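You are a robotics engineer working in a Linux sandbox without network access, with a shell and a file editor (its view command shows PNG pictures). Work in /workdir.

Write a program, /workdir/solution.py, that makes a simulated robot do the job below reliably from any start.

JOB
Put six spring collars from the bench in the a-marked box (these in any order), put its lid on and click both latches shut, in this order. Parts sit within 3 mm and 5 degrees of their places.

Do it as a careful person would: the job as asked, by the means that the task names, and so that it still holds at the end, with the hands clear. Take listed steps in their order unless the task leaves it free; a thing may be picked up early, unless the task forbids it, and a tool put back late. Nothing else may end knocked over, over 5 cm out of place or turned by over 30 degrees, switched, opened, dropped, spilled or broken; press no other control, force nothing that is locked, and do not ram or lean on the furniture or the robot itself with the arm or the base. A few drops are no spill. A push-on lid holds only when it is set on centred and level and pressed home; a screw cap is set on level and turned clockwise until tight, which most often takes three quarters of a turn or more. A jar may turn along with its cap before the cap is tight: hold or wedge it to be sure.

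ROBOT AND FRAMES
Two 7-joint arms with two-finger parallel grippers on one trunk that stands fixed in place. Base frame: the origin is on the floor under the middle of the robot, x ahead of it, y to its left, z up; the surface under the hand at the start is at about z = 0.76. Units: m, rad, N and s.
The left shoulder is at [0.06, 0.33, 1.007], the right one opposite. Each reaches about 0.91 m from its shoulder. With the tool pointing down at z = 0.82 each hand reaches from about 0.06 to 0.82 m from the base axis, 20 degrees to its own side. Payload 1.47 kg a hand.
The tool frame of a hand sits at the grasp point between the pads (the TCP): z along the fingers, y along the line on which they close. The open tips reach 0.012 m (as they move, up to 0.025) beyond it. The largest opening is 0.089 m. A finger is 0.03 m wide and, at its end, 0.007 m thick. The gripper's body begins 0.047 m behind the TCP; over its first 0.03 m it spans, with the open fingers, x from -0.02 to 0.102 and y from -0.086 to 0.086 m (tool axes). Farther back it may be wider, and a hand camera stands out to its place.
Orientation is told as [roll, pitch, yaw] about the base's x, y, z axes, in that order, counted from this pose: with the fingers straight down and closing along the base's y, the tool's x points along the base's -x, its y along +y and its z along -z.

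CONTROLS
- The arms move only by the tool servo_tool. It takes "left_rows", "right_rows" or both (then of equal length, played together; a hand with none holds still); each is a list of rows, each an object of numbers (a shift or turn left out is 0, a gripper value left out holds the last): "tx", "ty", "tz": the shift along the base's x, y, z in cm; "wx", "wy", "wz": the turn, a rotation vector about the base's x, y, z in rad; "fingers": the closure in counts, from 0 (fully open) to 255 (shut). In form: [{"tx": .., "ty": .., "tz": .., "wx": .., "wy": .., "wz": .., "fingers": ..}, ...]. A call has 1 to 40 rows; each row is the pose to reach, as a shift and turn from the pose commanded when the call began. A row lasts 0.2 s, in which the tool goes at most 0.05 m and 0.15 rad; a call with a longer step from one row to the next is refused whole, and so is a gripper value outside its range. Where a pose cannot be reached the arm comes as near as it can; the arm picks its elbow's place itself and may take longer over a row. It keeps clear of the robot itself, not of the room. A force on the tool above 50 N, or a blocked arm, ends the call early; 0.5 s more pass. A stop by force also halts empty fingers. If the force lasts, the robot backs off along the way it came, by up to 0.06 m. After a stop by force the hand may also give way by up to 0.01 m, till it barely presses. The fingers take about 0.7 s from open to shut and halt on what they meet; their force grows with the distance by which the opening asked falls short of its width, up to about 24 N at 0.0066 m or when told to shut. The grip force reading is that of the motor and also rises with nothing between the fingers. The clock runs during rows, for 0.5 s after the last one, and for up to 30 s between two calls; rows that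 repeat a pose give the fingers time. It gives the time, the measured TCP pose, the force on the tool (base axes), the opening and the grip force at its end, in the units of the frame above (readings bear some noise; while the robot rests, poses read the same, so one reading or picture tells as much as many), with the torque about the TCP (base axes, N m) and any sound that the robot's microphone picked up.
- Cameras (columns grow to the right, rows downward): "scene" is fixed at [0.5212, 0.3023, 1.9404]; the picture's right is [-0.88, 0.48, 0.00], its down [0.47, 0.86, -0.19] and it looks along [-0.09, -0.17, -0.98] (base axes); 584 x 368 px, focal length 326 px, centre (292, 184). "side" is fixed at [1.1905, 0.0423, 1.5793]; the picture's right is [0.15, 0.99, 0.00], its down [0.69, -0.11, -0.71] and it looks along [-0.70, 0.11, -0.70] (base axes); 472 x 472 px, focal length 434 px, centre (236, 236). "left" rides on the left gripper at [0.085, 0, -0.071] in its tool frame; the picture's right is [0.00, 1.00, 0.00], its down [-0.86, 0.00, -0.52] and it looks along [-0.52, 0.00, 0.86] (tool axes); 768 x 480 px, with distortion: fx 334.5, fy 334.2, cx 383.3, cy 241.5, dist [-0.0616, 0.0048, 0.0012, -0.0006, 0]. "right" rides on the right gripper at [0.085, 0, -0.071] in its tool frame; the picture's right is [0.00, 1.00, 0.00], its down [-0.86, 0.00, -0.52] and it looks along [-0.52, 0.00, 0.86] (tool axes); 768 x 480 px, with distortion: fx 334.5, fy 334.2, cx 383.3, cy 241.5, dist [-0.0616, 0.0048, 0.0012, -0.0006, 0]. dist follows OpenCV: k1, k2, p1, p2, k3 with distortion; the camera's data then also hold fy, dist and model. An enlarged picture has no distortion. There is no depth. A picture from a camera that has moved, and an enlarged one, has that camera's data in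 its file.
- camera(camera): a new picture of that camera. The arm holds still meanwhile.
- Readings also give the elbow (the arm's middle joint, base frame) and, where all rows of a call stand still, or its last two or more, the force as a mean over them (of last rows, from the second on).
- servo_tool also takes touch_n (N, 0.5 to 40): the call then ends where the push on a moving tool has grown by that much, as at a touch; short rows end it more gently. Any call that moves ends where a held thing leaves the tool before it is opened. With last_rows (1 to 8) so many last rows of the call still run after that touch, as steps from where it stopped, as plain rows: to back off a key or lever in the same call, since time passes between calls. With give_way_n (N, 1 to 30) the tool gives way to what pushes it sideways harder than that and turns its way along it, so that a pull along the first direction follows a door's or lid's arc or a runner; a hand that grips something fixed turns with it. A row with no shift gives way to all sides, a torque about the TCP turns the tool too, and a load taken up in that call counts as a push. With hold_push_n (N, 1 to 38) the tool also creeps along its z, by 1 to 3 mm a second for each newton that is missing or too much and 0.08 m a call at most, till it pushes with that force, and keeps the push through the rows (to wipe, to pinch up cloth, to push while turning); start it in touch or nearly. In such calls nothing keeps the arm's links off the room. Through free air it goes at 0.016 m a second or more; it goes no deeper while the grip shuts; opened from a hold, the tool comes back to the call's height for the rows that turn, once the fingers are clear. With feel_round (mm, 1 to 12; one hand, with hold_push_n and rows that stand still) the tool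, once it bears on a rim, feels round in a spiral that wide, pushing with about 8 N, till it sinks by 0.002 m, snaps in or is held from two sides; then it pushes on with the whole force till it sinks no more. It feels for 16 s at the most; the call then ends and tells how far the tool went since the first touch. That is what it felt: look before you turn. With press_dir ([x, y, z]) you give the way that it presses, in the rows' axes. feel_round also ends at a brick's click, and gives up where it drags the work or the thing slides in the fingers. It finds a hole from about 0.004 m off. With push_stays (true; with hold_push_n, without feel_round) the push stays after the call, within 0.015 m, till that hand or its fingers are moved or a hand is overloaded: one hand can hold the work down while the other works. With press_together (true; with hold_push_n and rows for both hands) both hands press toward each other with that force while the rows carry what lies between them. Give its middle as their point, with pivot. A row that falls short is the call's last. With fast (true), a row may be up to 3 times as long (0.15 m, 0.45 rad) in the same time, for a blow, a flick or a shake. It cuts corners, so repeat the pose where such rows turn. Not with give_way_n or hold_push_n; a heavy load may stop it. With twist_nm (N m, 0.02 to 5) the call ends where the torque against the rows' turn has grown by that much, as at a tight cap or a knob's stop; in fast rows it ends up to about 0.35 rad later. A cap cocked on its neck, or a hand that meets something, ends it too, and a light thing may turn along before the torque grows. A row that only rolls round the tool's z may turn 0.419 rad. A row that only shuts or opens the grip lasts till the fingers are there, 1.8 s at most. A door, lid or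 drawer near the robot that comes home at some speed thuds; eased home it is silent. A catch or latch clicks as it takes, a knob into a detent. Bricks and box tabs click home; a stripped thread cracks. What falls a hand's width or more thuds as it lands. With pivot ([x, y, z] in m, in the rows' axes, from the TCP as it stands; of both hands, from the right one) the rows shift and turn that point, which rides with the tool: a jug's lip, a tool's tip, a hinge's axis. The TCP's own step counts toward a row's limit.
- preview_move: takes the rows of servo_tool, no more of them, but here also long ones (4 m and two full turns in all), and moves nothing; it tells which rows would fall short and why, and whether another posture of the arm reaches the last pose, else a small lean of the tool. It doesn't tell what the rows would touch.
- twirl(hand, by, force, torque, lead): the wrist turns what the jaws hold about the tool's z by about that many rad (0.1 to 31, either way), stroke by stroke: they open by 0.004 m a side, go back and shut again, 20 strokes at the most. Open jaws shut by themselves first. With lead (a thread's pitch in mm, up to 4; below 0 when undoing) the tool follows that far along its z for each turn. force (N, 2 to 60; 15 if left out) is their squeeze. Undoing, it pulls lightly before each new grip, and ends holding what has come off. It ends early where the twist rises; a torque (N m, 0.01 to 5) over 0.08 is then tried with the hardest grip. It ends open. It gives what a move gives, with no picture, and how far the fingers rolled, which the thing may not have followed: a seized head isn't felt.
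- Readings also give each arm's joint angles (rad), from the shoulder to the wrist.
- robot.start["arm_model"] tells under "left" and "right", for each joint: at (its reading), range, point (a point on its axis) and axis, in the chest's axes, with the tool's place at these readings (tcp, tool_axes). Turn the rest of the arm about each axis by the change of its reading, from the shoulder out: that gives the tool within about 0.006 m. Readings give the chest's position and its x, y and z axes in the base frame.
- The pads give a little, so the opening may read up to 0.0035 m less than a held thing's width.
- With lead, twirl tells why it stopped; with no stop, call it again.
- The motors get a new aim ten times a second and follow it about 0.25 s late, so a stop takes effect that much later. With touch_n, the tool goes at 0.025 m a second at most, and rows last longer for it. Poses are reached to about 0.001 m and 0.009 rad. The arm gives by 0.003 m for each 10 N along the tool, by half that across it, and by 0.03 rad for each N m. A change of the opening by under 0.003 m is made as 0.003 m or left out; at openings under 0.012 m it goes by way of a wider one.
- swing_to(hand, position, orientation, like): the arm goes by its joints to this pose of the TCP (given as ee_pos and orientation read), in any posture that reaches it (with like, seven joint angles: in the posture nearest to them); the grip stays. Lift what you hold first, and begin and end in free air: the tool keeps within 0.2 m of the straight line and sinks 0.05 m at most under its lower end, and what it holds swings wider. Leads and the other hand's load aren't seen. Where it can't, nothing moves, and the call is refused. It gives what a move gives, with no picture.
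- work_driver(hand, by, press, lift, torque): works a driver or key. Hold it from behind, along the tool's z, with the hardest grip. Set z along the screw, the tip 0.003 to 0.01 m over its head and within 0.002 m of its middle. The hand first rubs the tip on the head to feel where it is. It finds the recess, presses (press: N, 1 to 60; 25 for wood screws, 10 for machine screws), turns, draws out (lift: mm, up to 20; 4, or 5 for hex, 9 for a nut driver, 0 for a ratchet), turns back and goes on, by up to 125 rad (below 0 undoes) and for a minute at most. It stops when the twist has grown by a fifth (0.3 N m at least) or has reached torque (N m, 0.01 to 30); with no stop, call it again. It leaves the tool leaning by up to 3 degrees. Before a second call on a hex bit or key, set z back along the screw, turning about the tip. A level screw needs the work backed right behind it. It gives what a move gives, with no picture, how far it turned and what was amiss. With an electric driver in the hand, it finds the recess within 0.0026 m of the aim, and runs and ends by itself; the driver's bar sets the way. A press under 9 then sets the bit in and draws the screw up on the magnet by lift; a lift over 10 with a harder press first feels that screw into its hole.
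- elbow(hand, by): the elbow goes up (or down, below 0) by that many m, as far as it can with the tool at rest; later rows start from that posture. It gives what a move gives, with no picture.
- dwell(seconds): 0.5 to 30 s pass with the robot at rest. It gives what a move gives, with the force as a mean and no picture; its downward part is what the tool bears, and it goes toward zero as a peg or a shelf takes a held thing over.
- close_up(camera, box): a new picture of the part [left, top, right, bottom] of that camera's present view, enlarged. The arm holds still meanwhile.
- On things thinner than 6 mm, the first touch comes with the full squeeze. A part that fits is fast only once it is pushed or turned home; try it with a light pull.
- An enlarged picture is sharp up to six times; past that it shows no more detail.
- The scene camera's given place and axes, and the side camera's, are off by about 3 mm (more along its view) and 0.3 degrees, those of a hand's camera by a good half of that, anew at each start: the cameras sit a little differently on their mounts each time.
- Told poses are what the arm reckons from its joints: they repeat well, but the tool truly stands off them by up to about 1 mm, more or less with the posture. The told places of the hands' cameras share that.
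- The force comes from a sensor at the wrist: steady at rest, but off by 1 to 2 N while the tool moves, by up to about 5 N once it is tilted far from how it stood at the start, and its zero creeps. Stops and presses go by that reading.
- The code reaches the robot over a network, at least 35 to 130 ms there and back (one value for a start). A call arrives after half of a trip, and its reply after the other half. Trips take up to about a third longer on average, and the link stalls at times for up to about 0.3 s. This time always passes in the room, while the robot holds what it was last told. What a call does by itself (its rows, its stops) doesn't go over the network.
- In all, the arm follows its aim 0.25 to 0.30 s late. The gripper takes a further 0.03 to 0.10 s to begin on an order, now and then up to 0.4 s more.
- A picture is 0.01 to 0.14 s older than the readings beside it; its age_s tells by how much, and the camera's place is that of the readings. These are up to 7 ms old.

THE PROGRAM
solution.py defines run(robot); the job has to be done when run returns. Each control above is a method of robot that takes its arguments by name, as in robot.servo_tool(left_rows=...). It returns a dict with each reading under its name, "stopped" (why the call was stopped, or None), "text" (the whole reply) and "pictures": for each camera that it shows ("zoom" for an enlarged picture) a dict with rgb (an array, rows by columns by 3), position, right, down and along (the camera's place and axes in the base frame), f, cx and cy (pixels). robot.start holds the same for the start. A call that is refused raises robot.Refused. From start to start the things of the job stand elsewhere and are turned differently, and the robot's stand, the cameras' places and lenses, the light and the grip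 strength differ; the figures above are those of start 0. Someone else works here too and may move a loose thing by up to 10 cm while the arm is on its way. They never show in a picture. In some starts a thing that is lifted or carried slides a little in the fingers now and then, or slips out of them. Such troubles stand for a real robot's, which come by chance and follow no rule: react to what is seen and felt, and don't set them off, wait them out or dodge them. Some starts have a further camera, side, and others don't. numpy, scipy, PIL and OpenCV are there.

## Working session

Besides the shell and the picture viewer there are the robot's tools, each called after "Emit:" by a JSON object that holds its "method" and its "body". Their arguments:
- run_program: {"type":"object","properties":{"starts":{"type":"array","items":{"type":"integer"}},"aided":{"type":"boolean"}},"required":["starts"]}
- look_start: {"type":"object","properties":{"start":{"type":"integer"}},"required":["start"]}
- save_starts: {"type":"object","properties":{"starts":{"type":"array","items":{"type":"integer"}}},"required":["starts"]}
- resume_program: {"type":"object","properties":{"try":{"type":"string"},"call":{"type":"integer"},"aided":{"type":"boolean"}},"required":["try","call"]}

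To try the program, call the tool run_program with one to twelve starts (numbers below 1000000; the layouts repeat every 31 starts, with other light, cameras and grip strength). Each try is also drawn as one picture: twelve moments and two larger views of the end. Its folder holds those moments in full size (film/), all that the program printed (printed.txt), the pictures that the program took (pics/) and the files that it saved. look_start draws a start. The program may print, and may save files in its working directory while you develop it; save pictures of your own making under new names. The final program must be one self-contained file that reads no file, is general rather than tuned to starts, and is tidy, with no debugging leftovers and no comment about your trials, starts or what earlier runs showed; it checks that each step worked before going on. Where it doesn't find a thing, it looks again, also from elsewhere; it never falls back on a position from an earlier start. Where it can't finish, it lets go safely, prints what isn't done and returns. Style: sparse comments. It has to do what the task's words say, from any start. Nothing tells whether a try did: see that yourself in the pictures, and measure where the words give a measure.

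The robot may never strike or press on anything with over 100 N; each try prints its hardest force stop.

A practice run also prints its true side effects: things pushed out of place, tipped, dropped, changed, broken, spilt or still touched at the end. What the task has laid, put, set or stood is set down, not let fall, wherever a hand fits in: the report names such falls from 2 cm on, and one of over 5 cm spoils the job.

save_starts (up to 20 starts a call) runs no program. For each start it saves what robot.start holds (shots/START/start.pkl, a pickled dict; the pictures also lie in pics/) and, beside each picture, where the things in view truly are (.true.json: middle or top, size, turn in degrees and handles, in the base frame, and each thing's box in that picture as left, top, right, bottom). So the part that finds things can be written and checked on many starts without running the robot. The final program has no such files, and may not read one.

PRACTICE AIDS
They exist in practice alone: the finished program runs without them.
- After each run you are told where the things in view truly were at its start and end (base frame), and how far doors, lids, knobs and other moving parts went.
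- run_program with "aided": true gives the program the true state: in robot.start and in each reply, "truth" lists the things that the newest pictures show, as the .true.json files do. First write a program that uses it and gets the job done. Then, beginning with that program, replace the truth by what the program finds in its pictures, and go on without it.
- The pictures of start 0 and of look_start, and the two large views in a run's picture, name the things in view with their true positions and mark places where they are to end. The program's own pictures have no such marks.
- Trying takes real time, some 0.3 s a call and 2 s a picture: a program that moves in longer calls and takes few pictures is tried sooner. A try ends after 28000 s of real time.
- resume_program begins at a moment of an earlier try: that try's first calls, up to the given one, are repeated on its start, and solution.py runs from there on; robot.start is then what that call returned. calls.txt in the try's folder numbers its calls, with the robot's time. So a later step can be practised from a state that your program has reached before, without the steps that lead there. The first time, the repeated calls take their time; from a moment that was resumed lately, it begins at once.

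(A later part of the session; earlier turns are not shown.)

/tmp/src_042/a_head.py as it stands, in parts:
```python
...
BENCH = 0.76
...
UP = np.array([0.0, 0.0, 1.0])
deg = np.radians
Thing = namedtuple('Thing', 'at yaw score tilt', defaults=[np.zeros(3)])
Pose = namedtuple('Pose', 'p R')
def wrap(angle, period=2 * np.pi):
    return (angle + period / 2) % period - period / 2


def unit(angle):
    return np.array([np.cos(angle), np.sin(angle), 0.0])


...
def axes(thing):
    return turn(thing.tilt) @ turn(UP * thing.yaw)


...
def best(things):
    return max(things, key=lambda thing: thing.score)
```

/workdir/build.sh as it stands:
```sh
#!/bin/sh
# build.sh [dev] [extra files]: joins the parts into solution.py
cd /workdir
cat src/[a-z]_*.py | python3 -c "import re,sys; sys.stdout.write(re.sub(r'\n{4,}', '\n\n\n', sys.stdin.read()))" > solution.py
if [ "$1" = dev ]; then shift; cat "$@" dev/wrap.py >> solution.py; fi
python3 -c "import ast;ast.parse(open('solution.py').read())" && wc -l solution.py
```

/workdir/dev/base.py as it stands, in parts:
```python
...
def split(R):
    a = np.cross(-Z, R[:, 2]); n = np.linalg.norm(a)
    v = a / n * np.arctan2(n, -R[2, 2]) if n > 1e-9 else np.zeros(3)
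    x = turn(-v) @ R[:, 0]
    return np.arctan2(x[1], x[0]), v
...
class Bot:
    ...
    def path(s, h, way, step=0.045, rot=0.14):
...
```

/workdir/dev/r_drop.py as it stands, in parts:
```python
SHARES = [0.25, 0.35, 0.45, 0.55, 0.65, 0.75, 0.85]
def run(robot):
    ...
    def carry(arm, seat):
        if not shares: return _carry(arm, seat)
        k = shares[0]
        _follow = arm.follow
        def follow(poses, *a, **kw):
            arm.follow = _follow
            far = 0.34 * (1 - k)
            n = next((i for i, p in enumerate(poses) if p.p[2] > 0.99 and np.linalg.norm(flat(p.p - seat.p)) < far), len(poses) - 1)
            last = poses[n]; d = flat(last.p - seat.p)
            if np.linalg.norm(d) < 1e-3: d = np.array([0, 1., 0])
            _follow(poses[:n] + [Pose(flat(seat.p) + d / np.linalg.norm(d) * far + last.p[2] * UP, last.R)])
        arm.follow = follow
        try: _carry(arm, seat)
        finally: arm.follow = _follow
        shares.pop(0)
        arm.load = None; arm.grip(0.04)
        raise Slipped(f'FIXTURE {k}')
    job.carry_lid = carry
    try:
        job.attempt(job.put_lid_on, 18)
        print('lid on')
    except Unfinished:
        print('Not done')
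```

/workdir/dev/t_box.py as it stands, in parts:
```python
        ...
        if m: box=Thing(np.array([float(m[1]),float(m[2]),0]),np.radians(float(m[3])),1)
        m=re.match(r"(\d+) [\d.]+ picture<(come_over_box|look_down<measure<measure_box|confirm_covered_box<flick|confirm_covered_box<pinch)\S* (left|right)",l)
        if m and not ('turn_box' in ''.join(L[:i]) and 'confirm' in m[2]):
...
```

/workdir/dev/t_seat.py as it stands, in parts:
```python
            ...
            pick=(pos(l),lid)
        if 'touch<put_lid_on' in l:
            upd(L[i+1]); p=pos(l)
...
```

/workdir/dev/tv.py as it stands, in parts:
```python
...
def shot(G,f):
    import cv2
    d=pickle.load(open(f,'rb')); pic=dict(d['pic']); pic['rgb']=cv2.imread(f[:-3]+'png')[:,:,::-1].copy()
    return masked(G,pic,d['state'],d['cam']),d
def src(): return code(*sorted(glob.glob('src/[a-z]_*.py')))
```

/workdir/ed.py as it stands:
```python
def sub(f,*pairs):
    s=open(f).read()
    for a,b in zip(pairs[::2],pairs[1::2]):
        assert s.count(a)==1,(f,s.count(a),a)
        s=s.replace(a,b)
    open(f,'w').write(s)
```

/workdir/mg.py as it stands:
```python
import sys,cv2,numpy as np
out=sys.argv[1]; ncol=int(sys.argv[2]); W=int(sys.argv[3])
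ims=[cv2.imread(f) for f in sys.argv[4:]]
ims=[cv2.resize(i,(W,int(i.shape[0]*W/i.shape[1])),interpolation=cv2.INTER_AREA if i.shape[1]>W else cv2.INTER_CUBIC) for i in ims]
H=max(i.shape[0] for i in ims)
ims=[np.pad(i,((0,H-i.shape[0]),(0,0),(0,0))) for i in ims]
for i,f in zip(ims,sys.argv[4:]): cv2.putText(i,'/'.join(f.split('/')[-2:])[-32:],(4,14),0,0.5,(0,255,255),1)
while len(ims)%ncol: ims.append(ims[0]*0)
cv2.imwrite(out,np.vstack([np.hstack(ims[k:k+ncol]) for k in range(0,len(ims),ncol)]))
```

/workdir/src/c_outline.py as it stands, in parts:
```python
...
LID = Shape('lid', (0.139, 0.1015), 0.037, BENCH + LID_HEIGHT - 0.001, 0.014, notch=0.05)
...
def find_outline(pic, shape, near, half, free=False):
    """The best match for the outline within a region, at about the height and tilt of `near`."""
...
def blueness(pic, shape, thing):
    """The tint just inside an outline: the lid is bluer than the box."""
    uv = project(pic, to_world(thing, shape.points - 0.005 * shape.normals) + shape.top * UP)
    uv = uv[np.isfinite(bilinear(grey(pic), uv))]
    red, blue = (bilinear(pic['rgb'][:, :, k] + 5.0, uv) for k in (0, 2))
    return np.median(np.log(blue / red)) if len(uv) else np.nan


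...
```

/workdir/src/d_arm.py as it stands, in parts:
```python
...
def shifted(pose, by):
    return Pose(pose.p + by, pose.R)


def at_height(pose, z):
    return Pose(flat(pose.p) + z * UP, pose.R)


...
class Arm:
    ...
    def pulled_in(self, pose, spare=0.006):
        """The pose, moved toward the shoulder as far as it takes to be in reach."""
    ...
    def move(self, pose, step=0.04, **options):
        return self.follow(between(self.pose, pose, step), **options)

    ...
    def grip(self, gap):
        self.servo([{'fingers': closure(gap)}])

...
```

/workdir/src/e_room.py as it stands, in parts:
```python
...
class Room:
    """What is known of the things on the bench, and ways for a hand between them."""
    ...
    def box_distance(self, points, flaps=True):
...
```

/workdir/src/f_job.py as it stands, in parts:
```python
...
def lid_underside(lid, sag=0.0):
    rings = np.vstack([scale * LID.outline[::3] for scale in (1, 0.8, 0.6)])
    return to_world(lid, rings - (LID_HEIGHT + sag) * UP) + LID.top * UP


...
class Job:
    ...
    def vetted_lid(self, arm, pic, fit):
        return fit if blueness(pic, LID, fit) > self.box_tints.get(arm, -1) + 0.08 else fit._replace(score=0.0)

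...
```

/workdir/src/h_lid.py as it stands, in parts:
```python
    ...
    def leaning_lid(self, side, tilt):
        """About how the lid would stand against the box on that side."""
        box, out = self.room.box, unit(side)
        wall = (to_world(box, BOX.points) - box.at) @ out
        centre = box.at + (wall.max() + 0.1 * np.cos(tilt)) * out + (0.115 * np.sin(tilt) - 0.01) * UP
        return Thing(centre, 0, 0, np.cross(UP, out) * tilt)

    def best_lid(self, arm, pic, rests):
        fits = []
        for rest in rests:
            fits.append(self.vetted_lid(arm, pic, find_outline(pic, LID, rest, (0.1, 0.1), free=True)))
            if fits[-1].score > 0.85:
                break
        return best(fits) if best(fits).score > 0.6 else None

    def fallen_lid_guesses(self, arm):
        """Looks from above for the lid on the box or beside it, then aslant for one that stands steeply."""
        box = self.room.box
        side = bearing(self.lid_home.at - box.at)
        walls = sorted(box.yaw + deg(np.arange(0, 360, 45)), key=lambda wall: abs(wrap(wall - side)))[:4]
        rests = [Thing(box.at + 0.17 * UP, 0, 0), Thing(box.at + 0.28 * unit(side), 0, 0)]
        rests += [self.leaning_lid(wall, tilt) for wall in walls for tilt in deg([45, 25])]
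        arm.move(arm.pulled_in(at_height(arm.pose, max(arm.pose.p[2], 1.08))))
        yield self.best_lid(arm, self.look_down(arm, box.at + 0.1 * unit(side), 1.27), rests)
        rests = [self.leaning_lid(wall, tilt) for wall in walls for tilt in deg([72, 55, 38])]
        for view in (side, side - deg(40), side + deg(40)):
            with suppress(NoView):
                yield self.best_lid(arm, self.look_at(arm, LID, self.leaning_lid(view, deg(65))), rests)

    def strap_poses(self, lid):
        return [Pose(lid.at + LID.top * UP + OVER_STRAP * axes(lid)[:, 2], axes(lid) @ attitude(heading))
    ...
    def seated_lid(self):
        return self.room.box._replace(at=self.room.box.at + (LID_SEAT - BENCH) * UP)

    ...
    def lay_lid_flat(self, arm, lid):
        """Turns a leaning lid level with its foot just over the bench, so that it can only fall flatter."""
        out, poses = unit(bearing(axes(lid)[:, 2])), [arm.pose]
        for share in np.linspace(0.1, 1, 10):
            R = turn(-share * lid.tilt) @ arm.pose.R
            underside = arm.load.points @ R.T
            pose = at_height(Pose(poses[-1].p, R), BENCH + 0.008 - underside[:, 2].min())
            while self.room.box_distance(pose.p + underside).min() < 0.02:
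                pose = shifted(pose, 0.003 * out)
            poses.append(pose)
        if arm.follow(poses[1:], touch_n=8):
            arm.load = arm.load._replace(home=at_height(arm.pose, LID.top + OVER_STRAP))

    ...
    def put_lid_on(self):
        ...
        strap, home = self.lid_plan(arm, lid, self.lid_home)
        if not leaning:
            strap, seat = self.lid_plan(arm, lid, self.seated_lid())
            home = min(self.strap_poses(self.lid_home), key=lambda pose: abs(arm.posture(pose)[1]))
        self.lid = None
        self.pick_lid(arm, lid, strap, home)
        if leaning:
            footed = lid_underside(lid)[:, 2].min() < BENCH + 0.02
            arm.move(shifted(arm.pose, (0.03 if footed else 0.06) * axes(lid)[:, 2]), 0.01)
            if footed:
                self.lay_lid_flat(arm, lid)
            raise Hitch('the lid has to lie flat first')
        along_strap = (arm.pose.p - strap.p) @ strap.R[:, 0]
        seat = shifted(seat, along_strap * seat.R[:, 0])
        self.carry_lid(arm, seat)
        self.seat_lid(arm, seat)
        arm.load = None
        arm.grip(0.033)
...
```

Emit:
{"method": "resume_program", "body": {"try": "039_start45", "call": 138, "aided": true}}

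```text
start 45: the program ran to its end; ended at 929 s after 492 calls; force stops 0; side effects: none; picture: runs/046_start45/film.png
truly, at the start (base frame, m): spring collar middle [0.618, -0.085, 0.771], turned 5.0 degrees; A-marked box top [0.576, 0.231, 0.763], turned -99.0 degrees; spring collar middle [0.751, -0.025, 0.771], turned -97.0 degrees; spring collar middle [0.718, -0.238, 0.771], turned -14.0 degrees; spring collar middle [0.496, -0.23, 0.771], turned 7.0 degrees; spring collar middle [0.45, -0.005, 0.771], turned 2.0 degrees; spring collar middle [0.441, -0.099, 0.771], turned -4.0 degrees; A-marked box middle [0.576, 0.231, 0.848], turned -99.0 degrees; A-marked box lid middle [0.625, 0.555, 0.768], turned 6.0 degrees; A-marked box rear latch middle [0.554, 0.092, 0.911], turned to 165.0 degrees (shut 0.0, open 165.0); grey latch tongue middle [0.552, 0.082, 0.904], turned to 0.0 degrees (shut 0.0, open 20.0); collar grip middle [0.421, -0.111, 0.775], turned to -0.0 degrees (shut 0.0, open 40.0); A-marked box front latch middle [0.599, 0.37, 0.911], turned to 165.0 degrees (shut 0.0, open 165.0); collar grip middle [0.431, -0.02, 0.775], turned to -0.0 degrees (shut 0.0, open 40.0); grey latch tongue middle [0.6, 0.379, 0.904], turned to 0.0 degrees (shut 0.0, open 20.0); collar grip middle [0.478, -0.246, 0.775], turned to -0.0 degrees (shut 0.0, open 40.0)
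truly, at the end (base frame, m): A-marked box top [0.577, 0.229, 0.763], turned -100.0 degrees; spring collar middle [0.584, 0.178, 0.816], turned 84.0 degrees; A-marked box middle [0.577, 0.229, 0.848], turned -100.0 degrees; A-marked box lid middle [0.586, 0.278, 0.941], turned 81.0 degrees; grey strap end middle [0.593, 0.318, 0.942], turned to 0.0 degrees (shut 0.0, open 33.0); A-marked box lid handle middle [0.586, 0.278, 0.944], slid to -0.0 (shut 0.0, open 0.022); grey strap end middle [0.58, 0.238, 0.946], turned to 0.0 degrees (shut 0.0, open 33.0); collar grip middle [0.562, 0.293, 0.819], turned to -0.0 degrees (shut 0.0, open 40.0); collar grip middle [0.562, 0.291, 0.799], turned to -0.0 degrees (shut 0.0, open 40.0); collar grip middle [0.56, 0.295, 0.778], turned to -0.0 degrees (shut 0.0, open 40.0); collar grip middle [0.596, 0.157, 0.819], turned to -0.0 degrees (shut 0.0, open 40.0); collar grip middle [0.594, 0.159, 0.799], turned to -0.0 degrees (shut 0.0, open 40.0); A-marked box rear latch middle [0.553, 0.09, 0.911], turned to 165.0 degrees (shut 0.0, open 165.0); grey latch tongue middle [0.552, 0.081, 0.904], turned to 0.0 degrees (shut 0.0, open 20.0)
truly, parts that move: A-marked box rear latch turns from 0 (shut) to 165 (open) degrees: 165 at the start, 165 to 165 on the way, 165 at the end; grey latch tongue turns from 0 (shut) to 20 (open) degrees: 0 at the start, 0 to 0 on the way, 0 at the end; collar grip turns from 0 (shut) to 40 (open) degrees: -0 at the start, -0 to -0 on the way, -0 at the end; A-marked box front latch turns from 0 (shut) to 165 (open) degrees: 165 at the start, 165 to 165 on the way, 165 at the end; collar grip turns from 0 (shut) to 40 (open) degrees: -0 at the start, -0 to -0 on the way, -0 at the end; grey latch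 tongue turns from 0 (shut) to 20 (open) degrees: 0 at the start, 0 to 0 on the way, 0 at the end; collar grip turns from 0 (shut) to 40 (open) degrees: -0 at the start, -0 to -0 on the way, -0 at the end; grey latch tongue turns from 0 (shut) to 20 (open) degrees: 0 at the start, 0 to 0.3 on the way, 0 at the end
lid [0.626 0.554 0.771] 6.0 tilt 0.0 0.99
the lid slipped from the fingers; trying again
lid [0.628 0.551 0.772] 4.0 tilt 0.0 1.0
FIXTURE 0.25; trying again
lid [0.62  0.478 0.856] 80.0 tilt 39.0 0.94
the lid has to lie flat first; trying again
lid [0.633 0.552 0.771] 80.0 tilt 0.0 0.99
FIXTURE 0.35; trying again
lid [0.616 0.437 0.866] 80.0 tilt 45.0 0.88
the lid has to lie flat first; trying again
lid [0.636 0.549 0.772] 80.0 tilt 0.0 0.97
FIXTURE 0.45; trying again
lid [0.649 0.453 0.858] 73.0 tilt 41.0 0.89
the left hand was held up on its way; trying again
lid [0.636 0.548 0.772] 80.0 tilt 0.0 0.99
FIXTURE 0.55; trying again
lid [0.61  0.405 0.887] 77.0 tilt 61.0 0.98
the left hand was held up on its way; trying again
lid [0.637 0.547 0.772] 80.0 tilt 0.0 0.97
FIXTURE 0.65; trying again
lid [0.625 0.428 0.868] 80.0 tilt 47.0 0.88
the left hand was held up on its way; trying again
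lid [0.637 0.545 0.772] 80.0 tilt 0.0 0.97
FIXTURE 0.75; trying again
lid [0.592 0.312 0.946] 81.0 tilt 2.0 0.89
FIXTURE 0.85; trying again
the lid was not found; trying again
Not done
```

```bash
cd /workdir && grep -v "truth ('C'" runs/046_start45/log.txt | sed 's/<measure<measure//; s/<put_lid_on//' | cut -c1-330 > /tmp/l.txt; grep -B4 -A1 "held up" /tmp/l.txt | grep -v "picture\|side$\|scene$"; echo; grep -A45 "FIXTURE 0.85" /tmp/l.txt | cut -c1-150 | grep "left$\|scene$\|side$\|##"
```

```text
223 565.1 put_lid_on l 2 [0.6539, 0.4801, 0.8921] F [-0.8, 1.0, 0.6] gap 0.0269 q -0.5 1.2 0.2 0.4 0.4 2.0 0.9 ez 1.06  ['left hand out of reach, approached as far as the arm can: row 2 (row 2: the arm is stretched; short by 0.008 m and 0.0 rad)'] 
      truth ('LID', 0.647, 0.46, 0.87, 73.0, 41)
224 566.0 lay_lid_flat l 11 [0.654, 0.4821, 0.8926] F [-0.6, 0.9, 1.0] gap 0.0269 q -0.5 1.2 0.2 0.4 0.4 2.0 0.9 ez 1.05  ['left hand out of reach, approached as far as the arm can: row 1 (row 1: the arm is stretched; short by 0.031 m and 0.035 rad)'] 
      truth ('LID', 0.648, 0.462, 0.87, 73.0, 40)
 ## the left hand was held up on its way; trying again
226 568.1 go<let_go l 7 [0.6359, 0.5499, 0.8923] F [0.0, -0.2, -0.3] gap 0.0269 q -0.3 0.6 -0.1 1.5 0.0 1.1 1.0 ez 1.23   
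--
291 657.9 put_lid_on l 3 [0.6198, 0.448, 0.9112] F [-1.4, 1.2, 1.1] gap 0.0271 q -0.8 1.1 0.5 0.8 0.4 1.9 1.0 ez 1.10   
      truth ('LID', 0.614, 0.422, 0.898, 77.0, 61)
292 659.9 lay_lid_flat l 10 [0.6273, 0.4832, 0.9093] F [-0.9, 1.1, 0.8] gap 0.0271 q -0.7 1.3 0.5 0.4 0.3 2.1 1.1 ez 1.03  ['left hand out of reach, approached as far as the arm can: row 1 (row 1: the arm is stretched; short by 0.009 m and 0.017 rad)'] 
      truth ('LID', 0.622, 0.458, 0.894, 77.0, 57)
 ## the left hand was held up on its way; trying again
294 662.4 go<let_go l 9 [0.6363, 0.5483, 0.9094] F [0.2, -0.2, -0.6] gap 0.0271 q -0.7 0.6 0.4 1.5 -0.2 1.1 1.2 ez 1.23   
--
356 750.4 put_lid_on l 3 [0.6315, 0.4633, 0.9029] F [-1.0, 0.8, 0.6] gap 0.0269 q -0.7 0.9 0.4 1.0 0.4 1.7 1.0 ez 1.14   
      truth ('LID', 0.627, 0.44, 0.883, 80.0, 47)
357 753.5 lay_lid_flat l 11 [0.6418, 0.5229, 0.8964] F [-0.9, 0.5, 0.5] gap 0.0269 q -0.6 1.3 0.4 0.3 0.3 2.0 1.0 ez 1.04  ['left hand out of reach, approached as far as the arm can: row 2 (row 2: the arm is stretched; short by 0.014 m and 0.017 rad)'] 
      truth ('LID', 0.638, 0.5, 0.874, 80.0, 43)
 ## the left hand was held up on its way; trying again
359 755.6 go<let_go l 7 [0.6374, 0.5469, 0.896] F [0.0, -0.3, -0.4] gap 0.0269 q -0.4 0.6 0.1 1.5 -0.1 1.1 1.1 ez 1.23   

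 ## FIXTURE 0.85; trying again
427 848.7 picture<look_down<fallen_lid_guesses<guesses left
430 853.0 picture<look_down<look_at<close_fit<confirm left
433 856.0 picture<look_down<look_at<fallen_lid_guesses<guesses left
436 860.0 picture<look_down<look_at<fallen_lid_guesses<guesses left
439 864.8 picture<look_down<look_at<fallen_lid_guesses<guesses left
440 864.8 fixed_pictures<guesses scene
441 864.8 fixed_pictures<guesses side
444 870.5 picture<look_down<look_at<close_fit<confirm left
447 873.5 picture<look_down<guesses left
450 876.5 picture<look_down<guesses left
453 880.8 picture<look_down<guesses left
456 884.9 picture<look_down<look_at<close_fit<confirm left
 ## the lid was not found; trying again
460 888.0 picture<look_down<fallen_lid_guesses<guesses left
463 892.3 picture<look_down<look_at<close_fit<confirm left
466 895.2 picture<look_down<look_at<fallen_lid_guesses<guesses left
469 899.3 picture<look_down<look_at<fallen_lid_guesses<guesses left
472 904.0 picture<look_down<look_at<close_fit<confirm left
475 907.7 picture<look_down<look_at<fallen_lid_guesses<guesses left
476 907.7 fixed_pictures<guesses scene
477 907.7 fixed_pictures<guesses side
480 914.0 picture<look_down<look_at<close_fit<confirm left
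483 917.0 picture<look_down<guesses left
486 920.0 picture<look_down<guesses left
```

```bash
cd /workdir/runs/046_start45; python ../../mg.py /tmp/m.png 2 640 v427.png v430.png; cd /workdir; cat dev/t_m.py; cat dev/tv.py
```

```text
import sys; sys.path.insert(0,'dev')
from tv import *
G=src(); globals().update(G)
import glob,pickle
d=sys.argv[1]
t=[l for l in open(d+'/log.txt') if "'LID'" in l][-1]; print(t[:300])
import re
v=eval(re.search(r"\('LID'[^)]*\)",t).group(0))
g=Thing(np.array([v[1],v[2],LID_SEAT-BENCH]),np.radians(v[4]),1)
for n in sys.argv[2:]:
    pic=shot(G,f'{d}/v{n}.pkl')[0]
    f=fit_outline(pic,LID,g,free=True); f2=fit_outline(pic,LID,g)
    print(n,np.round(1000*(f.at-g.at),1),np.degrees(f.yaw-g.yaw).round(1),round(f.score,2),np.degrees(f.tilt).round(2),'| fixed',np.round(1000*(f2.at-g.at),1),round(f2.score,2),blueness(pic,LID,f))
import pickle, json, glob, sys, os, time
sys.path.insert(0,'dev')
def code(*parts):
    g={}
    exec(compile(''.join(open(f).read() for f in parts),'src','exec'),g); return g
def truth(i):
    T={}
    for f in glob.glob(f'shots/{i}/pics/*.true.json'):
        for t in json.load(open(f))['things']:
            if 'centre' in t: T[(t['name'],tuple(t['centre']))]=t
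    return list(T.values())
import numpy as np
def ring_of(t):
    a=np.radians(t['yaw']); c,s=np.cos(a),np.sin(a)
    return np.array([t['centre'][0]-0.0345*c+0.006*s, t['centre'][1]-0.0345*s-0.006*c,0]),a
def ring_of(t):
    a=np.radians(t['yaw']); c,s=np.cos(a),np.sin(a)
    return np.array([t['centre'][0]-0.033*c+0.008*s, t['centre'][1]-0.033*s-0.008*c,0]),a
ALL=['src/a_head.py','src/b_vision.py','src/c_outline.py','src/d_arm.py']
def masked(G,pic,state,cam):
    if cam not in('left','right'): return pic
    a=G['Arm'].__new__(G['Arm']); a.readings=state; a.side=cam
    return a.with_fingers(pic)
def start(G,i):
    s=pickle.load(open(f'shots/{i}/start.pkl','rb'))
    s['pictures']={k:masked(G,p,s,k) for k,p in s['pictures'].items()}
    return s
def shot(G,f):
    import cv2
    d=pickle.load(open(f,'rb')); pic=dict(d['pic']); pic['rgb']=cv2.imread(f[:-3]+'png')[:,:,::-1].copy()
    return masked(G,pic,d['state'],d['cam']),d
def src(): return code(*sorted(glob.glob('src/[a-z]_*.py')))
```

View /tmp/m.png

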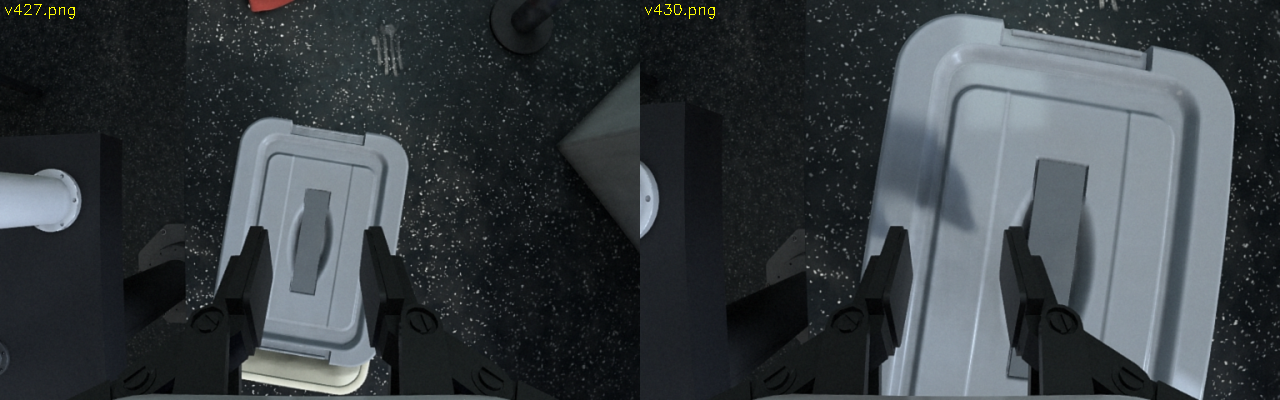

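```bash
cd /workdir && cat > dev/t_fall.py <<'EOF'
import sys; sys.path.insert(0,'dev')
from tv import *
G=src(); globals().update(G)
np.set_printoptions(precision=3, suppress=True)
d=sys.argv[1]; bx,by,byaw,side=map(float,sys.argv[2].split(','))
job=Job.__new__(Job); job.room=Room(np.zeros((0,3))); box=job.room.box=Thing(np.array([bx,by,0]),deg(byaw),1); side=deg(side)
walls = sorted(box.yaw + deg(np.arange(0, 360, 45)), key=lambda wall: abs(wrap(wall - side)))[:4]
rests = [Thing(box.at + 0.17 * UP, 0, 0), Thing(box.at + 0.28 * unit(side), 0, 0)]+[job.leaning_lid(wall, tilt) for wall in walls for tilt in deg([45, 25])]
for n in sys.argv[3:]:
    pic=shot(G,f'{d}/v{n}.pkl')[0]; print(n,pic['position'])
    for r in rests:
        f=find_outline(pic,LID,r,(0.1,0.1),free=True)
        print(f.at+LID.top*UP,np.degrees(f.yaw).round(),np.degrees(f.tilt).round(),round(f.score,2),round(blueness(pic,LID,f),2))
EOF
python dev/t_fall.py runs/046_start45 0.577,0.229,-100,80 427 460; grep "^4[26][0-9] \|^430" /tmp/l.txt | cut -c1-140
```

```text
427 [0.597 0.327 1.27 ]
[0.584 0.279 0.944] 80.0 [-2.  1.  0.] 0.71 0.14
[0.536 0.319 0.792] 81.0 [-4. -7.  0.] 0.8 0.14
[0.614 0.294 0.873] 80.0 [-3. 10.  0.] 0.56 0.13
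[0.536 0.319 0.794] 81.0 [-4. -7.  0.] 0.79 0.14
[0.598 0.345 0.825] -8.0 [-10.   4.   0.] 0.59 0.14
[0.64  0.366 0.819] 4.0 [-32.  19.   0.] 0.41 0.13
[0.555 0.389 0.872] 103.0 [-36. -26.   0.] 0.56 0.15
[0.601 0.346 0.829] 173.0 [-12.   6.   0.] 0.57 0.13
[0.609 0.323 0.868] -180.0 [10. 47. -0.] 0.48 0.13
[0.636 0.302 0.793] 80.0 [-1.  5.  0.] 0.7 0.13
460 [0.597 0.326 1.27 ]
[0.584 0.279 0.943] 80.0 [-2.  0.  0.] 0.77 0.14
[0.536 0.32  0.792] 81.0 [-4. -7.  0.] 0.79 0.14
[0.61  0.383 0.838] -4.0 [-44.  10.   0.] 0.45 0.14
[0.536 0.32  0.791] 81.0 [-4. -7.  0.] 0.81 0.14
[0.606 0.353 0.837] -6.0 [-22.   9.   0.] 0.55 0.14
[0.639 0.363 0.813] 3.0 [-28.  19.   0.] 0.43 0.13
[0.555 0.387 0.883] 104.0 [-36. -29.   0.] 0.61 0.14
[0.595 0.345 0.82 ] 171.0 [-7.  2.  0.] 0.56 0.14
[0.62  0.32  0.874] 177.0 [11. 33. -0.] 0.5 0.13
[0.636 0.302 0.794] 80.0 [-1.  5.  0.] 0.67 0.13
420 842.1 grip<pick_lid l 1 [0.5924, 0.3113, 0.9662] F [-3.9, -0.1, 10.3] gap 0.0269 q -0.2 0.2 0.2 1.8 -0.0 1.2 1.5 ez 1.28   
421 843.9 carry_lid<carry l 5 [0.5862, 0.2775, 0.9939] F [0.3, -0.1, -0.6] gap 0.0269 q -0.1 0.2 0.3 1.7 -0.1 1.2 1.5 ez 1.28   
422 844.7 carry_lid<carry l 1 [0.5856, 0.2776, 0.9996] F [0.2, 0.0, -0.8] gap 0.0269 q -0.1 0.2 0.3 1.7 -0.1 1.2 1.5 ez 1.29   
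423 845.7 grip<carry l 1 [0.5858, 0.2776, 0.9999] F [0.4, -0.3, 0.2] gap 0.0407 q -0.1 0.2 0.3 1.7 -0.1 1.2 1.5 ez 1.29   
424 846.9 fallen_lid_guesses<guesses l 3 [0.5858, 0.2771, 1.0796] F [0.2, -0.2, 0.3] gap 0.0407 q -0.1 0.2 0.3 1.5 -0.0 1.5 1.5 ez 1.29   
426 848.7 look_down<fallen_lid_guesses<guesses l 6 [0.5958, 0.2908, 1.1662] F [0.3, -0.4, -1.1] gap 0.0407 q 0.2 0.4 0.2 1.0 -0.6 1.9 1.8 ez
427 848.7 picture<look_down<fallen_lid_guesses<guesses left
429 853.0 look_down<look_at<close_fit<confirm l 8 [0.5355, 0.2821, 0.9915] F [0.2, -0.3, -0.9] gap 0.0407 q 0.1 0.1 0.2 1.9 -0.6 1.4 2.1 ez 
430 853.0 picture<look_down<look_at<close_fit<confirm left
460 888.0 picture<look_down<fallen_lid_guesses<guesses left
462 892.3 look_down<look_at<close_fit<confirm l 8 [0.5345, 0.2839, 0.9921] F [0.2, -0.3, -1.1] gap 0.0407 q -0.1 0.1 0.5 1.9 -0.6 1.4 2.1 ez
463 892.3 picture<look_down<look_at<close_fit<confirm left
465 895.2 look_down<look_at<fallen_lid_guesses<guesses l 10 [0.6358, 0.5144, 1.059] F [0.4, -0.5, 0.8] gap 0.0407 q -0.5 0.7 0.4 0.8 -0.1 1.
466 895.2 picture<look_down<look_at<fallen_lid_guesses<guesses left
468 899.3 look_down<look_at<fallen_lid_guesses<guesses l 5 [0.5958, 0.392, 1.0575] F [0.2, 0.1, 0.4] gap 0.0407 q -0.3 0.6 0.4 0.9 -0.3 2.0 
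469 899.3 picture<look_down<look_at<fallen_lid_guesses<guesses left
```

```bash
cd /workdir && python - <<'EOF'
from ed import sub
sub('src/h_lid.py', '''        fits = []
        for rest in rests:
            fits.append(self.vetted_lid(arm, pic, find_outline(pic, LID, rest, (0.1, 0.1), free=True)))
            if fits[-1].score > 0.85:
                break
        return best(fits) if best(fits).score > 0.6 else None
''', '''        """The best fit near any of the rests that goes through neither box nor bench."""
        fits = []
        for rest in rests:
            fit = self.vetted_lid(arm, pic, find_outline(pic, LID, rest, (0.1, 0.1), free=True))
            underside = lid_underside(fit)
            if fit.score > 0.6 and min(self.room.box_distance(underside).min(), underside[:, 2].min() - BENCH) > -0.025:
                fits.append(fit)
                if fit.score > 0.85:
                    break
        return best(fits) if fits else None
''', '''            pose = at_height(Pose(poses[-1].p, R), BENCH + 0.008 - underside[:, 2].min())
            while self.room.box_distance(pose.p + underside).min() < 0.02:
                pose = shifted(pose, 0.003 * out)
            poses.append(pose)
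''', '''            pose = arm.pulled_in(at_height(Pose(poses[-1].p, R), BENCH + 0.008 - underside[:, 2].min()))
            for _ in range(40):
                if self.room.box_distance(pose.p + underside).min() < 0.02:
                    pose = arm.pulled_in(shifted(pose, 0.003 * out))
            poses.append(pose)
''', '''            arm.move(shifted(arm.pose, (0.03 if footed else 0.06) * axes(lid)[:, 2]), 0.01)
''', '''            arm.move(arm.pulled_in(shifted(arm.pose, (0.03 if footed else 0.06) * axes(lid)[:, 2]), 0.002), 0.01)
''')
sub('dev/r_drop.py', 'SHARES = [0.25, 0.35, 0.45, 0.55, 0.65, 0.75, 0.85]', 'SHARES = [0.3, 0.42, 0.52, 0.6, 0.68, 0.85, 0.93]', "job.put_lid_on, 18", "job.put_lid_on, 22")
EOF
./build.sh dev dev/resume.py dev/r_drop.py
```

```text
1589 solution.py
```

Emit:
{"method": "resume_program", "body": {"try": "012_start13", "call": 157, "aided": true}}

```text
start 13: the program ran to its end; ended at 943 s after 470 calls; force stops 0; side effects: none; picture: runs/047_start13/film.png
truly, at the start (base frame, m): spring collar middle [0.504, -0.368, 0.771], turned 4.0 degrees; A-marked box top [0.595, 0.048, 0.763], turned -87.0 degrees; spring collar middle [0.781, -0.395, 0.771], turned 1.0 degrees; spring collar middle [0.653, -0.269, 0.771], turned -3.0 degrees; spring collar middle [0.823, -0.15, 0.771], turned -62.0 degrees; spring collar middle [0.49, -0.256, 0.771], turned -6.0 degrees; spring collar middle [0.532, -0.159, 0.771], turned 0.0 degrees; A-marked box middle [0.595, 0.048, 0.848], turned -87.0 degrees; A-marked box lid middle [0.592, 0.36, 0.768], turned 2.0 degrees; A-marked box front latch middle [0.587, 0.188, 0.911], turned to 165.0 degrees (shut 0.0, open 165.0); grey latch tongue middle [0.587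, 0.198, 0.904], turned to 0.0 degrees (shut 0.0, open 20.0); A-marked box rear latch middle [0.603, -0.093, 0.911], turned to 165.0 degrees (shut 0.0, open 165.0); grey latch tongue middle [0.603, -0.102, 0.904], turned to 0.0 degrees (shut 0.0, open 20.0); collar grip middle [0.469, -0.268, 0.775], turned to -0.0 degrees (shut 0.0, open 40.0); collar grip middle [0.512, -0.173, 0.775], turned to -0.0 degrees (shut 0.0, open 40.0)
truly, at the end (base frame, m): spring collar middle [0.605, 0.008, 0.816], turned 97.0 degrees; A-marked box middle [0.595, 0.046, 0.848], turned -87.0 degrees; A-marked box lid middle [0.595, 0.047, 0.933], turned -86.0 degrees; grey strap end middle [0.592, 0.087, 0.937], turned to 0.0 degrees (shut 0.0, open 33.0); A-marked box lid handle middle [0.595, 0.047, 0.937], slid to -0.0 (shut 0.0, open 0.022); grey strap end middle [0.597, 0.006, 0.937], turned to 0.0 degrees (shut 0.0, open 33.0); grey latch tongue middle [0.587, 0.197, 0.904], turned to 0.0 degrees (shut 0.0, open 20.0); A-marked box rear latch middle [0.603, -0.094, 0.911], turned to 165.0 degrees (shut 0.0, open 165.0); grey latch tongue middle [0.604, -0.104, 0.904], turned to 0.0 degrees (shut 0.0, open 20.0); collar grip middle [0.621, -0.01, 0.819], turned to -0.0 degrees (shut 0.0, open 40.0)
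truly, parts that move: A-marked box front latch turns from 0 (shut) to 165 (open) degrees: 165 at the start, 165 to 165 on the way, 165 at the end; grey latch tongue turns from 0 (shut) to 20 (open) degrees: 0 at the start, 0 to 0 on the way, 0 at the end; A-marked box rear latch turns from 0 (shut) to 165 (open) degrees: 165 at the start, 165 to 165 on the way, 165 at the end; grey latch tongue turns from 0 (shut) to 20 (open) degrees: 0 at the start, 0 to 0 on the way, 0 at the end; collar grip turns from 0 (shut) to 40 (open) degrees: -0 at the start, -0 to -0 on the way, -0 at the end; collar grip turns from 0 (shut) to 40 (open) degrees: -0 at the start, -0 to -0 on the way, -0 at the end; collar grip turns from 0 (shut) to 40 (open) degrees: -0 at the start, -0 to -0 on the way, -0 at the end; A-marked box lid handle slides from 0 (shut) to 22 (open) mm: -0 at the start, -0 to 8.9 on the way, -0 at the end
lid [0.591 0.361 0.772] 2.0 tilt 0.0 1.0
FIXTURE 0.3; trying again
lid [0.557 0.268 0.868] 81.0 tilt 41.0 0.93
the lid has to lie flat first; trying again
lid [0.542 0.383 0.772] 82.0 tilt 0.0 1.0
FIXTURE 0.42; trying again
lid [0.559 0.24  0.873] 95.0 tilt 50.0 0.91
the lid has to lie flat first; trying again
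lid [0.548 0.375 0.772] 95.0 tilt 0.0 1.0
FIXTURE 0.52; trying again
lid [0.588 0.259 0.866] 93.0 tilt 45.0 0.89
the lid has to lie flat first; trying again
lid [0.584 0.372 0.772] 93.0 tilt 0.0 1.0
FIXTURE 0.6; trying again
lid [0.58  0.248 0.87 ] 93.0 tilt 47.0 0.91
the lid has to lie flat first; trying again
lid [0.575 0.373 0.772] 93.0 tilt 0.0 1.0
FIXTURE 0.68; trying again
lid [0.586 0.156 0.946] 93.0 tilt 1.0 0.93
FIXTURE 0.85; trying again
lid [0.59  0.099 0.944] 94.0 tilt 2.0 0.93
FIXTURE 0.93; trying again
the lid was not found; trying again
lid [0.595 0.071 0.945] 94.0 tilt 2.0 0.89
lid [0.592 0.048 0.937] 94.0 tilt 0.0 1.0
lid on
```

```bash
cd /workdir && for r in 012_start2 012_start5 012_start1; do grep -o "('BOX'[^)]*)" runs/$r/log.txt | head -1; grep -o "('LID'[^)]*)" runs/$r/log.txt | head -1; done; grep -v "truth ('C'" runs/047_start13/log.txt | sed 's/<measure<measure//; s/<put_lid_on//' | grep -A60 "FIXTURE 0.93" | cut -c1-150 | grep "left$\|scene$\|side$\|##" | head -20
```

```text
('BOX', 0.697, 0.3, 0.848, -74.0, 0)
('LID', 0.584, 0.609, 0.768, -2.0, 0)
('BOX', 0.7, 0.24, 0.848, 109.0, 0)
('LID', 0.657, 0.565, 0.768, 4.0, 0)
('BOX', 0.594, 0.086, 0.848, -30.0, 0)
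('LID', 0.573, 0.411, 0.768, 4.0, 0)
 ## FIXTURE 0.93; trying again
393 846.2 picture<look_down<fallen_lid_guesses<guesses left
396 851.0 picture<look_down<look_at<close_fit<confirm left
399 854.4 picture<look_down<look_at<fallen_lid_guesses<guesses left
402 859.5 picture<look_down<look_at<fallen_lid_guesses<guesses left
405 864.7 picture<look_down<look_at<fallen_lid_guesses<guesses left
406 864.7 fixed_pictures<guesses scene
407 864.7 fixed_pictures<guesses side
410 870.7 picture<look_down<look_at<close_fit<confirm left
413 873.4 picture<look_down<guesses left
416 876.6 picture<look_down<guesses left
419 879.6 picture<look_down<look_at<close_fit<confirm left
423 886.7 picture<look_down<look_at<close_fit<confirm left
427 889.6 picture<look_down<look_at<close_fit<confirm left
430 891.0 picture<look_down<look_at<close_fit<confirm left
433 896.9 picture<look_down<guesses left
436 900.4 picture<look_down<look_at<close_fit<confirm left
439 902.4 picture<look_down<look_at<close_fit<confirm left
 ## the lid was not found; trying again
443 905.6 picture<look_down<fallen_lid_guesses<guesses left
```

```bash
cd /workdir && python dev/t_fall.py runs/047_start13 0.595,0.047,-87,93 393 | head -8; grep "^39[256] \|^44[256] " runs/047_start13/log.txt | cut -c1-160; cd runs/047_start13; python ../../mg.py /tmp/m.png 2 560 v393.png v396.png
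```

```text
393 [0.588 0.147 1.269]
[0.594 0.066 0.945] 94.0 [-2.  2.  0.] 0.51 0.25
[0.617 0.081 0.868] 94.0 [-2.  4.  0.] 0.8 0.26
[0.61  0.104 0.866] 89.0 [-25.  -9.   0.] 0.48 0.26
[0.59  0.127 0.822] -176.0 [-4.  2.  0.] 0.46 0.27
[0.634 0.156 0.885] 73.0 [-29.  32.   0.] 0.46 0.25
[0.605 0.059 0.806] 93.0 [-4. 30.  0.] 0.77 0.25
[0.377 0.244 0.828] 123.0 [-46.  -8.   0.] 0.53 0.17
392 846.2 look_down<fallen_lid_guesses<guesses<measure<measure<put_lid_on l 6 [0.5815, 0.1833, 1.1651] F [0.4, -0.6, 1.6] gap 0.0401 q 0.2 0.1 -0.2 1.5 0.5 1.4 
395 851.0 look_down<look_at<close_fit<confirm<measure<measure<put_lid_on l 9 [0.5089, 0.1381, 1.1195] F [1.3, -0.3, 3.2] gap 0.0401 q 0.1 0.6 -0.0 0.9 0.8 2.3 -
396 851.0 picture<look_down<look_at<close_fit<confirm<measure<measure<put_lid_on left
442 905.6 look_down<fallen_lid_guesses<guesses<measure<measure<put_lid_on l 4 [0.5761, 0.1132, 1.1662] F [-2.3, 0.4, -1.2] gap 0.0401 q 0.7 0.5 -0.1 0.9 -0.5 1.
445 907.7 look_down<look_at<close_fit<confirm<measure<measure<put_lid_on l 5 [0.5799, 0.0379, 1.0523] F [-2.5, 0.7, -1.5] gap 0.0401 q 0.7 0.5 -0.0 1.1 -0.5 1.6
446 907.7 picture<look_down<look_at<close_fit<confirm<measure<measure<put_lid_on left
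```

View /tmp/m.png

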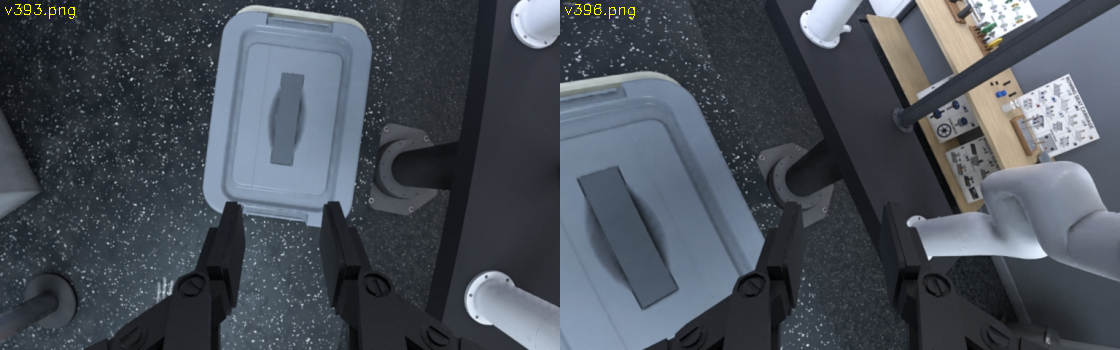

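```bash
cd /workdir && python - <<'EOF'
from ed import sub
sub('src/h_lid.py', '''self.leaning_lid(view, deg(65))), rests)
''', '''self.leaning_lid(view, deg(65))), rests)
        yield self.seated_lid()
''')
sub('dev/r_drop.py', 'SHARES = [0.3, 0.42, 0.52, 0.6, 0.68, 0.85, 0.93]', 'SHARES = [0.4, 0.48, 0.55, 0.62, 0.68, 0.74, 0.9]', 'arm.load = None; arm.grip(0.04)', 'arm.load = None; arm.grip(0.034); arm.move(shifted(arm.pose, 0.05 * UP)); arm.grip(0)')
EOF
./build.sh dev dev/resume.py dev/r_drop.py
```

```text
1590 solution.py
```

Emit:
{"method": "resume_program", "body": {"try": "012_start1", "call": 109, "aided": true}}

```text
start 1: the program ran to its end; ended at 1206 s after 723 calls; force stops 0; side effects: none; picture: runs/048_start1/film.png
truly, at the start (base frame, m): spring collar middle [0.671, -0.371, 0.771], turned -9.0 degrees; A-marked box top [0.594, 0.086, 0.763], turned -30.0 degrees; spring collar middle [0.469, -0.267, 0.771], turned -8.0 degrees; spring collar middle [0.618, -0.26, 0.771], turned -1.0 degrees; spring collar middle [0.753, -0.169, 0.771], turned -87.0 degrees; spring collar middle [0.451, -0.158, 0.771], turned 6.0 degrees; spring collar middle [0.489, -0.397, 0.771], turned -24.0 degrees; A-marked box middle [0.594, 0.086, 0.848], turned -30.0 degrees; A-marked box lid middle [0.573, 0.411, 0.768], turned 4.0 degrees; A-marked box front latch middle [0.473, 0.156, 0.911], turned to 165.0 degrees (shut 0.0, open 165.0); grey latch tongue middle [0.464, 0.161, 0.904], turned to 0.0 degrees (shut 0.0, open 20.0); collar grip middle [0.433, -0.173, 0.775], turned to -0.0 degrees (shut 0.0, open 40.0); collar grip middle [0.448, -0.278, 0.775], turned to -0.0 degrees (shut 0.0, open 40.0); collar grip middle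 [0.466, -0.402, 0.775], turned to -0.0 degrees (shut 0.0, open 40.0); collar grip middle [0.598, -0.273, 0.775], turned to -0.0 degrees (shut 0.0, open 40.0); collar grip middle [0.65, -0.382, 0.775], turned to -0.0 degrees (shut 0.0, open 40.0)
truly, at the end (base frame, m): spring collar middle [0.559, 0.094, 0.774], turned -29.0 degrees; A-marked box top [0.592, 0.084, 0.763], turned -29.0 degrees; spring collar middle [0.636, 0.074, 0.774], turned 151.0 degrees; spring collar middle [0.551, 0.097, 0.795], turned -28.0 degrees; spring collar middle [0.554, 0.097, 0.815], turned -28.0 degrees; spring collar middle [0.635, 0.073, 0.795], turned 153.0 degrees; spring collar middle [0.634, 0.075, 0.816], turned 150.0 degrees; A-marked box middle [0.592, 0.084, 0.848], turned -29.0 degrees; A-marked box lid middle [0.636, 0.273, 0.768], turned -27.0 degrees; A-marked box front latch middle [0.469, 0.152, 0.911], turned to 165.0 degrees (shut 0.0, open 165.0); A-marked box rear latch middle [0.715, 0.016, 0.911], turned to 165.0 degrees (shut 0.0, open 165.0); grey latch tongue middle [0.461, 0.157, 0.904], turned to 0.0 degrees (shut 0.0, open 20.0); grey latch tongue middle [0.724, 0.011, 0.904], turned to 0.0 degrees (shut 0.0, open 20.0); collar grip middle [0.658, 0.078, 0.82], turned to -0.0 degrees (shut 0.0, open 40.0); collar grip middle [0.53, 0.094, 0.819], turned to -0.0 degrees (shut 0.0, open 40.0); collar grip middle [0.659, 0.076, 0.799], turned to -0.0 degrees (shut 0.0, open 40.0)
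truly, parts that move: A-marked box front latch turns from 0 (shut) to 165 (open) degrees: 165 at the start, 165 to 165 on the way, 165 at the end; grey latch tongue turns from 0 (shut) to 20 (open) degrees: 0 at the start, 0 to 0 on the way, 0 at the end; collar grip turns from 0 (shut) to 40 (open) degrees: -0 at the start, -0 to -0 on the way, -0 at the end; collar grip turns from 0 (shut) to 40 (open) degrees: -0 at the start, -0 to -0 on the way, -0 at the end; collar grip turns from 0 (shut) to 40 (open) degrees: -0 at the start, -0 to -0 on the way, -0 at the end; collar grip turns from 0 (shut) to 40 (open) degrees: -0 at the start, -0 to -0 on the way, -0 at the end; collar grip turns from 0 (shut) to 40 (open) degrees: -0 at the start, -0 to -0 on the way, -0 at the end; grey latch tongue turns from 0 (shut) to 20 (open) degrees: 0 at the start, 0 to 0 on the way, 0 at the end
lid [0.573 0.411 0.775] 4.0 tilt 0.0 1.0
FIXTURE 0.4; trying again
lid [0.592 0.264 0.857] 173.0 tilt 62.0 0.96
the lid has to lie flat first; trying again
lid [0.6   0.346 0.775] 173.0 tilt 0.0 1.0
FIXTURE 0.48; trying again
lid [0.615 0.241 0.86 ] 167.0 tilt 68.0 0.94
the lid has to lie flat first; trying again
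lid [0.636 0.334 0.775] 166.0 tilt 0.0 0.99
FIXTURE 0.55; trying again
lid [0.621 0.233 0.858] 155.0 tilt 64.0 0.9
the lid slipped from the fingers; trying again
lid [0.635 0.273 0.776] 153.0 tilt 0.0 1.0
no clear way for the left hand; trying again
lid [0.635 0.273 0.776] 153.0 tilt 0.0 0.99
no clear way for the left hand; trying again
lid [0.635 0.273 0.776] 153.0 tilt 0.0 1.0
no clear way for the left hand; trying again
lid [0.635 0.273 0.775] 153.0 tilt 0.0 1.0
no clear way for the left hand; trying again
lid [0.635 0.273 0.775] 153.0 tilt 0.0 1.0
no clear way for the left hand; trying again
lid [0.635 0.273 0.775] 153.0 tilt 0.0 1.0
no clear way for the left hand; trying again
lid [0.635 0.273 0.775] 153.0 tilt 0.0 1.0
no clear way for the left hand; trying again
lid [0.635 0.273 0.775] 153.0 tilt 0.0 1.0
no clear way for the left hand; trying again
lid [0.635 0.273 0.775] 153.0 tilt 0.0 1.0
no clear way for the left hand; trying again
lid [0.635 0.273 0.775] 153.0 tilt 0.0 1.0
no clear way for the left hand; trying again
lid [0.635 0.273 0.775] 153.0 tilt 0.0 1.0
no clear way for the left hand; trying again
lid [0.635 0.273 0.776] 153.0 tilt 0.0 1.0
no clear way for the left hand; trying again
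lid [0.635 0.273 0.775] 153.0 tilt 0.0 1.0
no clear way for the left hand; trying again
lid [0.635 0.273 0.775] 153.0 tilt 0.0 1.0
no clear way for the left hand; trying again
lid [0.635 0.273 0.775] 153.0 tilt 0.0 1.0
no clear way for the left hand; trying again
lid [0.635 0.273 0.775] 153.0 tilt 0.0 1.0
no clear way for the left hand; trying again
Not done
```

```bash
cd /workdir && grep -v "truth ('C'" runs/048_start1/log.txt | sed 's/<measure<measure//; s/<put_lid_on//' > /tmp/l.txt; grep -B5 -A1 "slipped from" /tmp/l.txt | cut -c1-260; grep -B6 -m1 "no clear way" /tmp/l.txt | cut -c1-400; cat dev/t_plan.py | head -30
```

```text
207 517.9 press<pick_lid l 5 [0.6265, 0.244, 0.8663] F [2.0, 2.9, 3.0] gap 0.0313 q -0.0 1.0 -0.4 1.1 1.1 2.0 -0.8 ez 1.11   
208 518.9 grip<pick_lid l 1 [0.6267, 0.2433, 0.8679] F [2.6, 2.3, 5.6] gap 0.0274 q -0.0 1.0 -0.4 1.0 1.1 2.0 -0.8 ez 1.11   
209 520.1 put_lid_on l 3 [0.6368, 0.2671, 0.8779] F [1.1, 0.0, -1.1] gap 0.0274 q -0.1 1.1 -0.3 0.9 1.1 2.0 -0.8 ez 1.09   
      truth ('LID', 0.626, 0.244, 0.865, -25.0, 66)
210 522.4 lay_lid_flat l 10 [0.6538, 0.3028, 0.8777] F [0.8, 0.4, -0.6] gap 0.0 q -0.1 1.2 -0.4 0.7 1.0 2.0 -0.7 ez 1.07 STOP stopped in row 2 (left hand): the held thing left the tool; the commanded pose is now the measured one  
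 ## the lid slipped from the fingers; trying again
211 524.3 fallen_lid_guesses<guesses l 6 [0.6132, 0.2938, 1.0795] F [0.5, -0.1, -0.6] gap 0.0 q -0.2 0.9 -0.3 0.7 1.0 2.2 -0.5 ez 1.16   
225 541.5 raise_elbow<way<look_down<look_at<close_fit<confirm<measure_box l 0 [0.6355, 0.2388, 0.9661] F [0.5, 0.3, -0.3] gap 0.0 q 0.8 0.5 -0.6 1.5 -0.3 1.3 1.8 ez 1.24   
227 544.1 look_down<look_at<close_fit<confirm<measure_box l 9 [0.5776, 0.0524, 1.041] F [0.4, 0.4, -0.8] gap 0.0 q 1.0 0.5 -0.4 1.3 -0.3 1.5 1.8 ez 1.24   
228 544.1 picture<look_down<look_at<close_fit<confirm<measure_box left
230 549.1 look_down<look_at<close_fit<confirm<measure_box l 20 [0.6013, 0.1038, 1.0408] F [0.4, 0.5, -0.8] gap 0.0 q 0.2 0.4 0.0 1.3 0.3 1.5 -1.1 ez 1.25   
231 551.0 look_down<look_at<close_fit<confirm<measure_box l 6 [0.6081, 0.1186, 1.0424] F [0.7, 0.3, -0.4] gap 0.0 q 0.1 0.5 0.1 1.2 0.5 1.6 -1.9 ez 1.24   
232 551.0 picture<look_down<look_at<close_fit<confirm<measure_box left
 ## no clear way for the left hand; trying again
from tv import *
G=code(*sorted(glob.glob('src/[a-z]_*.py'))); globals().update(G)
class Fake: pass
for i in map(int,sys.argv[1:]) if sys.argv[1:] else range(31):
    r=Fake(); r.start=pickle.load(open(f'shots/{i}/start.pkl','rb')); j=Job(r); T=truth(i)
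    b=[t for t in T if t['name']=='A-marked box'][0]
    j.room.box=Thing(flat(b['centre']),np.radians(b['yaw']),1)
    j.room.collars=[Thing(*ring_of(t),1) for t in T if t['name']=='spring collar']; j.places=[c.at for c in j.room.collars]
    j.working=j.left; out=[]; t0=time.time(); worst=0
    try:
      while j.wanted() and len(out)<20:
        t1=time.time(); act,arm,c,g,w=j.choose(); worst=max(worst,time.time()-t1); j.working=arm; j.room.collars=j.others(c)
        if act==j.pack: j.stacks[w]+=1; out.append(f'{arm.side[0].upper()}{w}'+('' if g.twist==0 else '*'))
        else: j.room.collars.append(w); out.append(f'{arm.side[0]}{np.degrees(g.lean):.0f}')
    except Hitch as h: out.append('FAIL '+str([c.at.round(2) for c in j.room.collars]))
    print(i,' '.join(out),'t %.1f worst %.1f'%(time.time()-t0,worst),flush=True)
```

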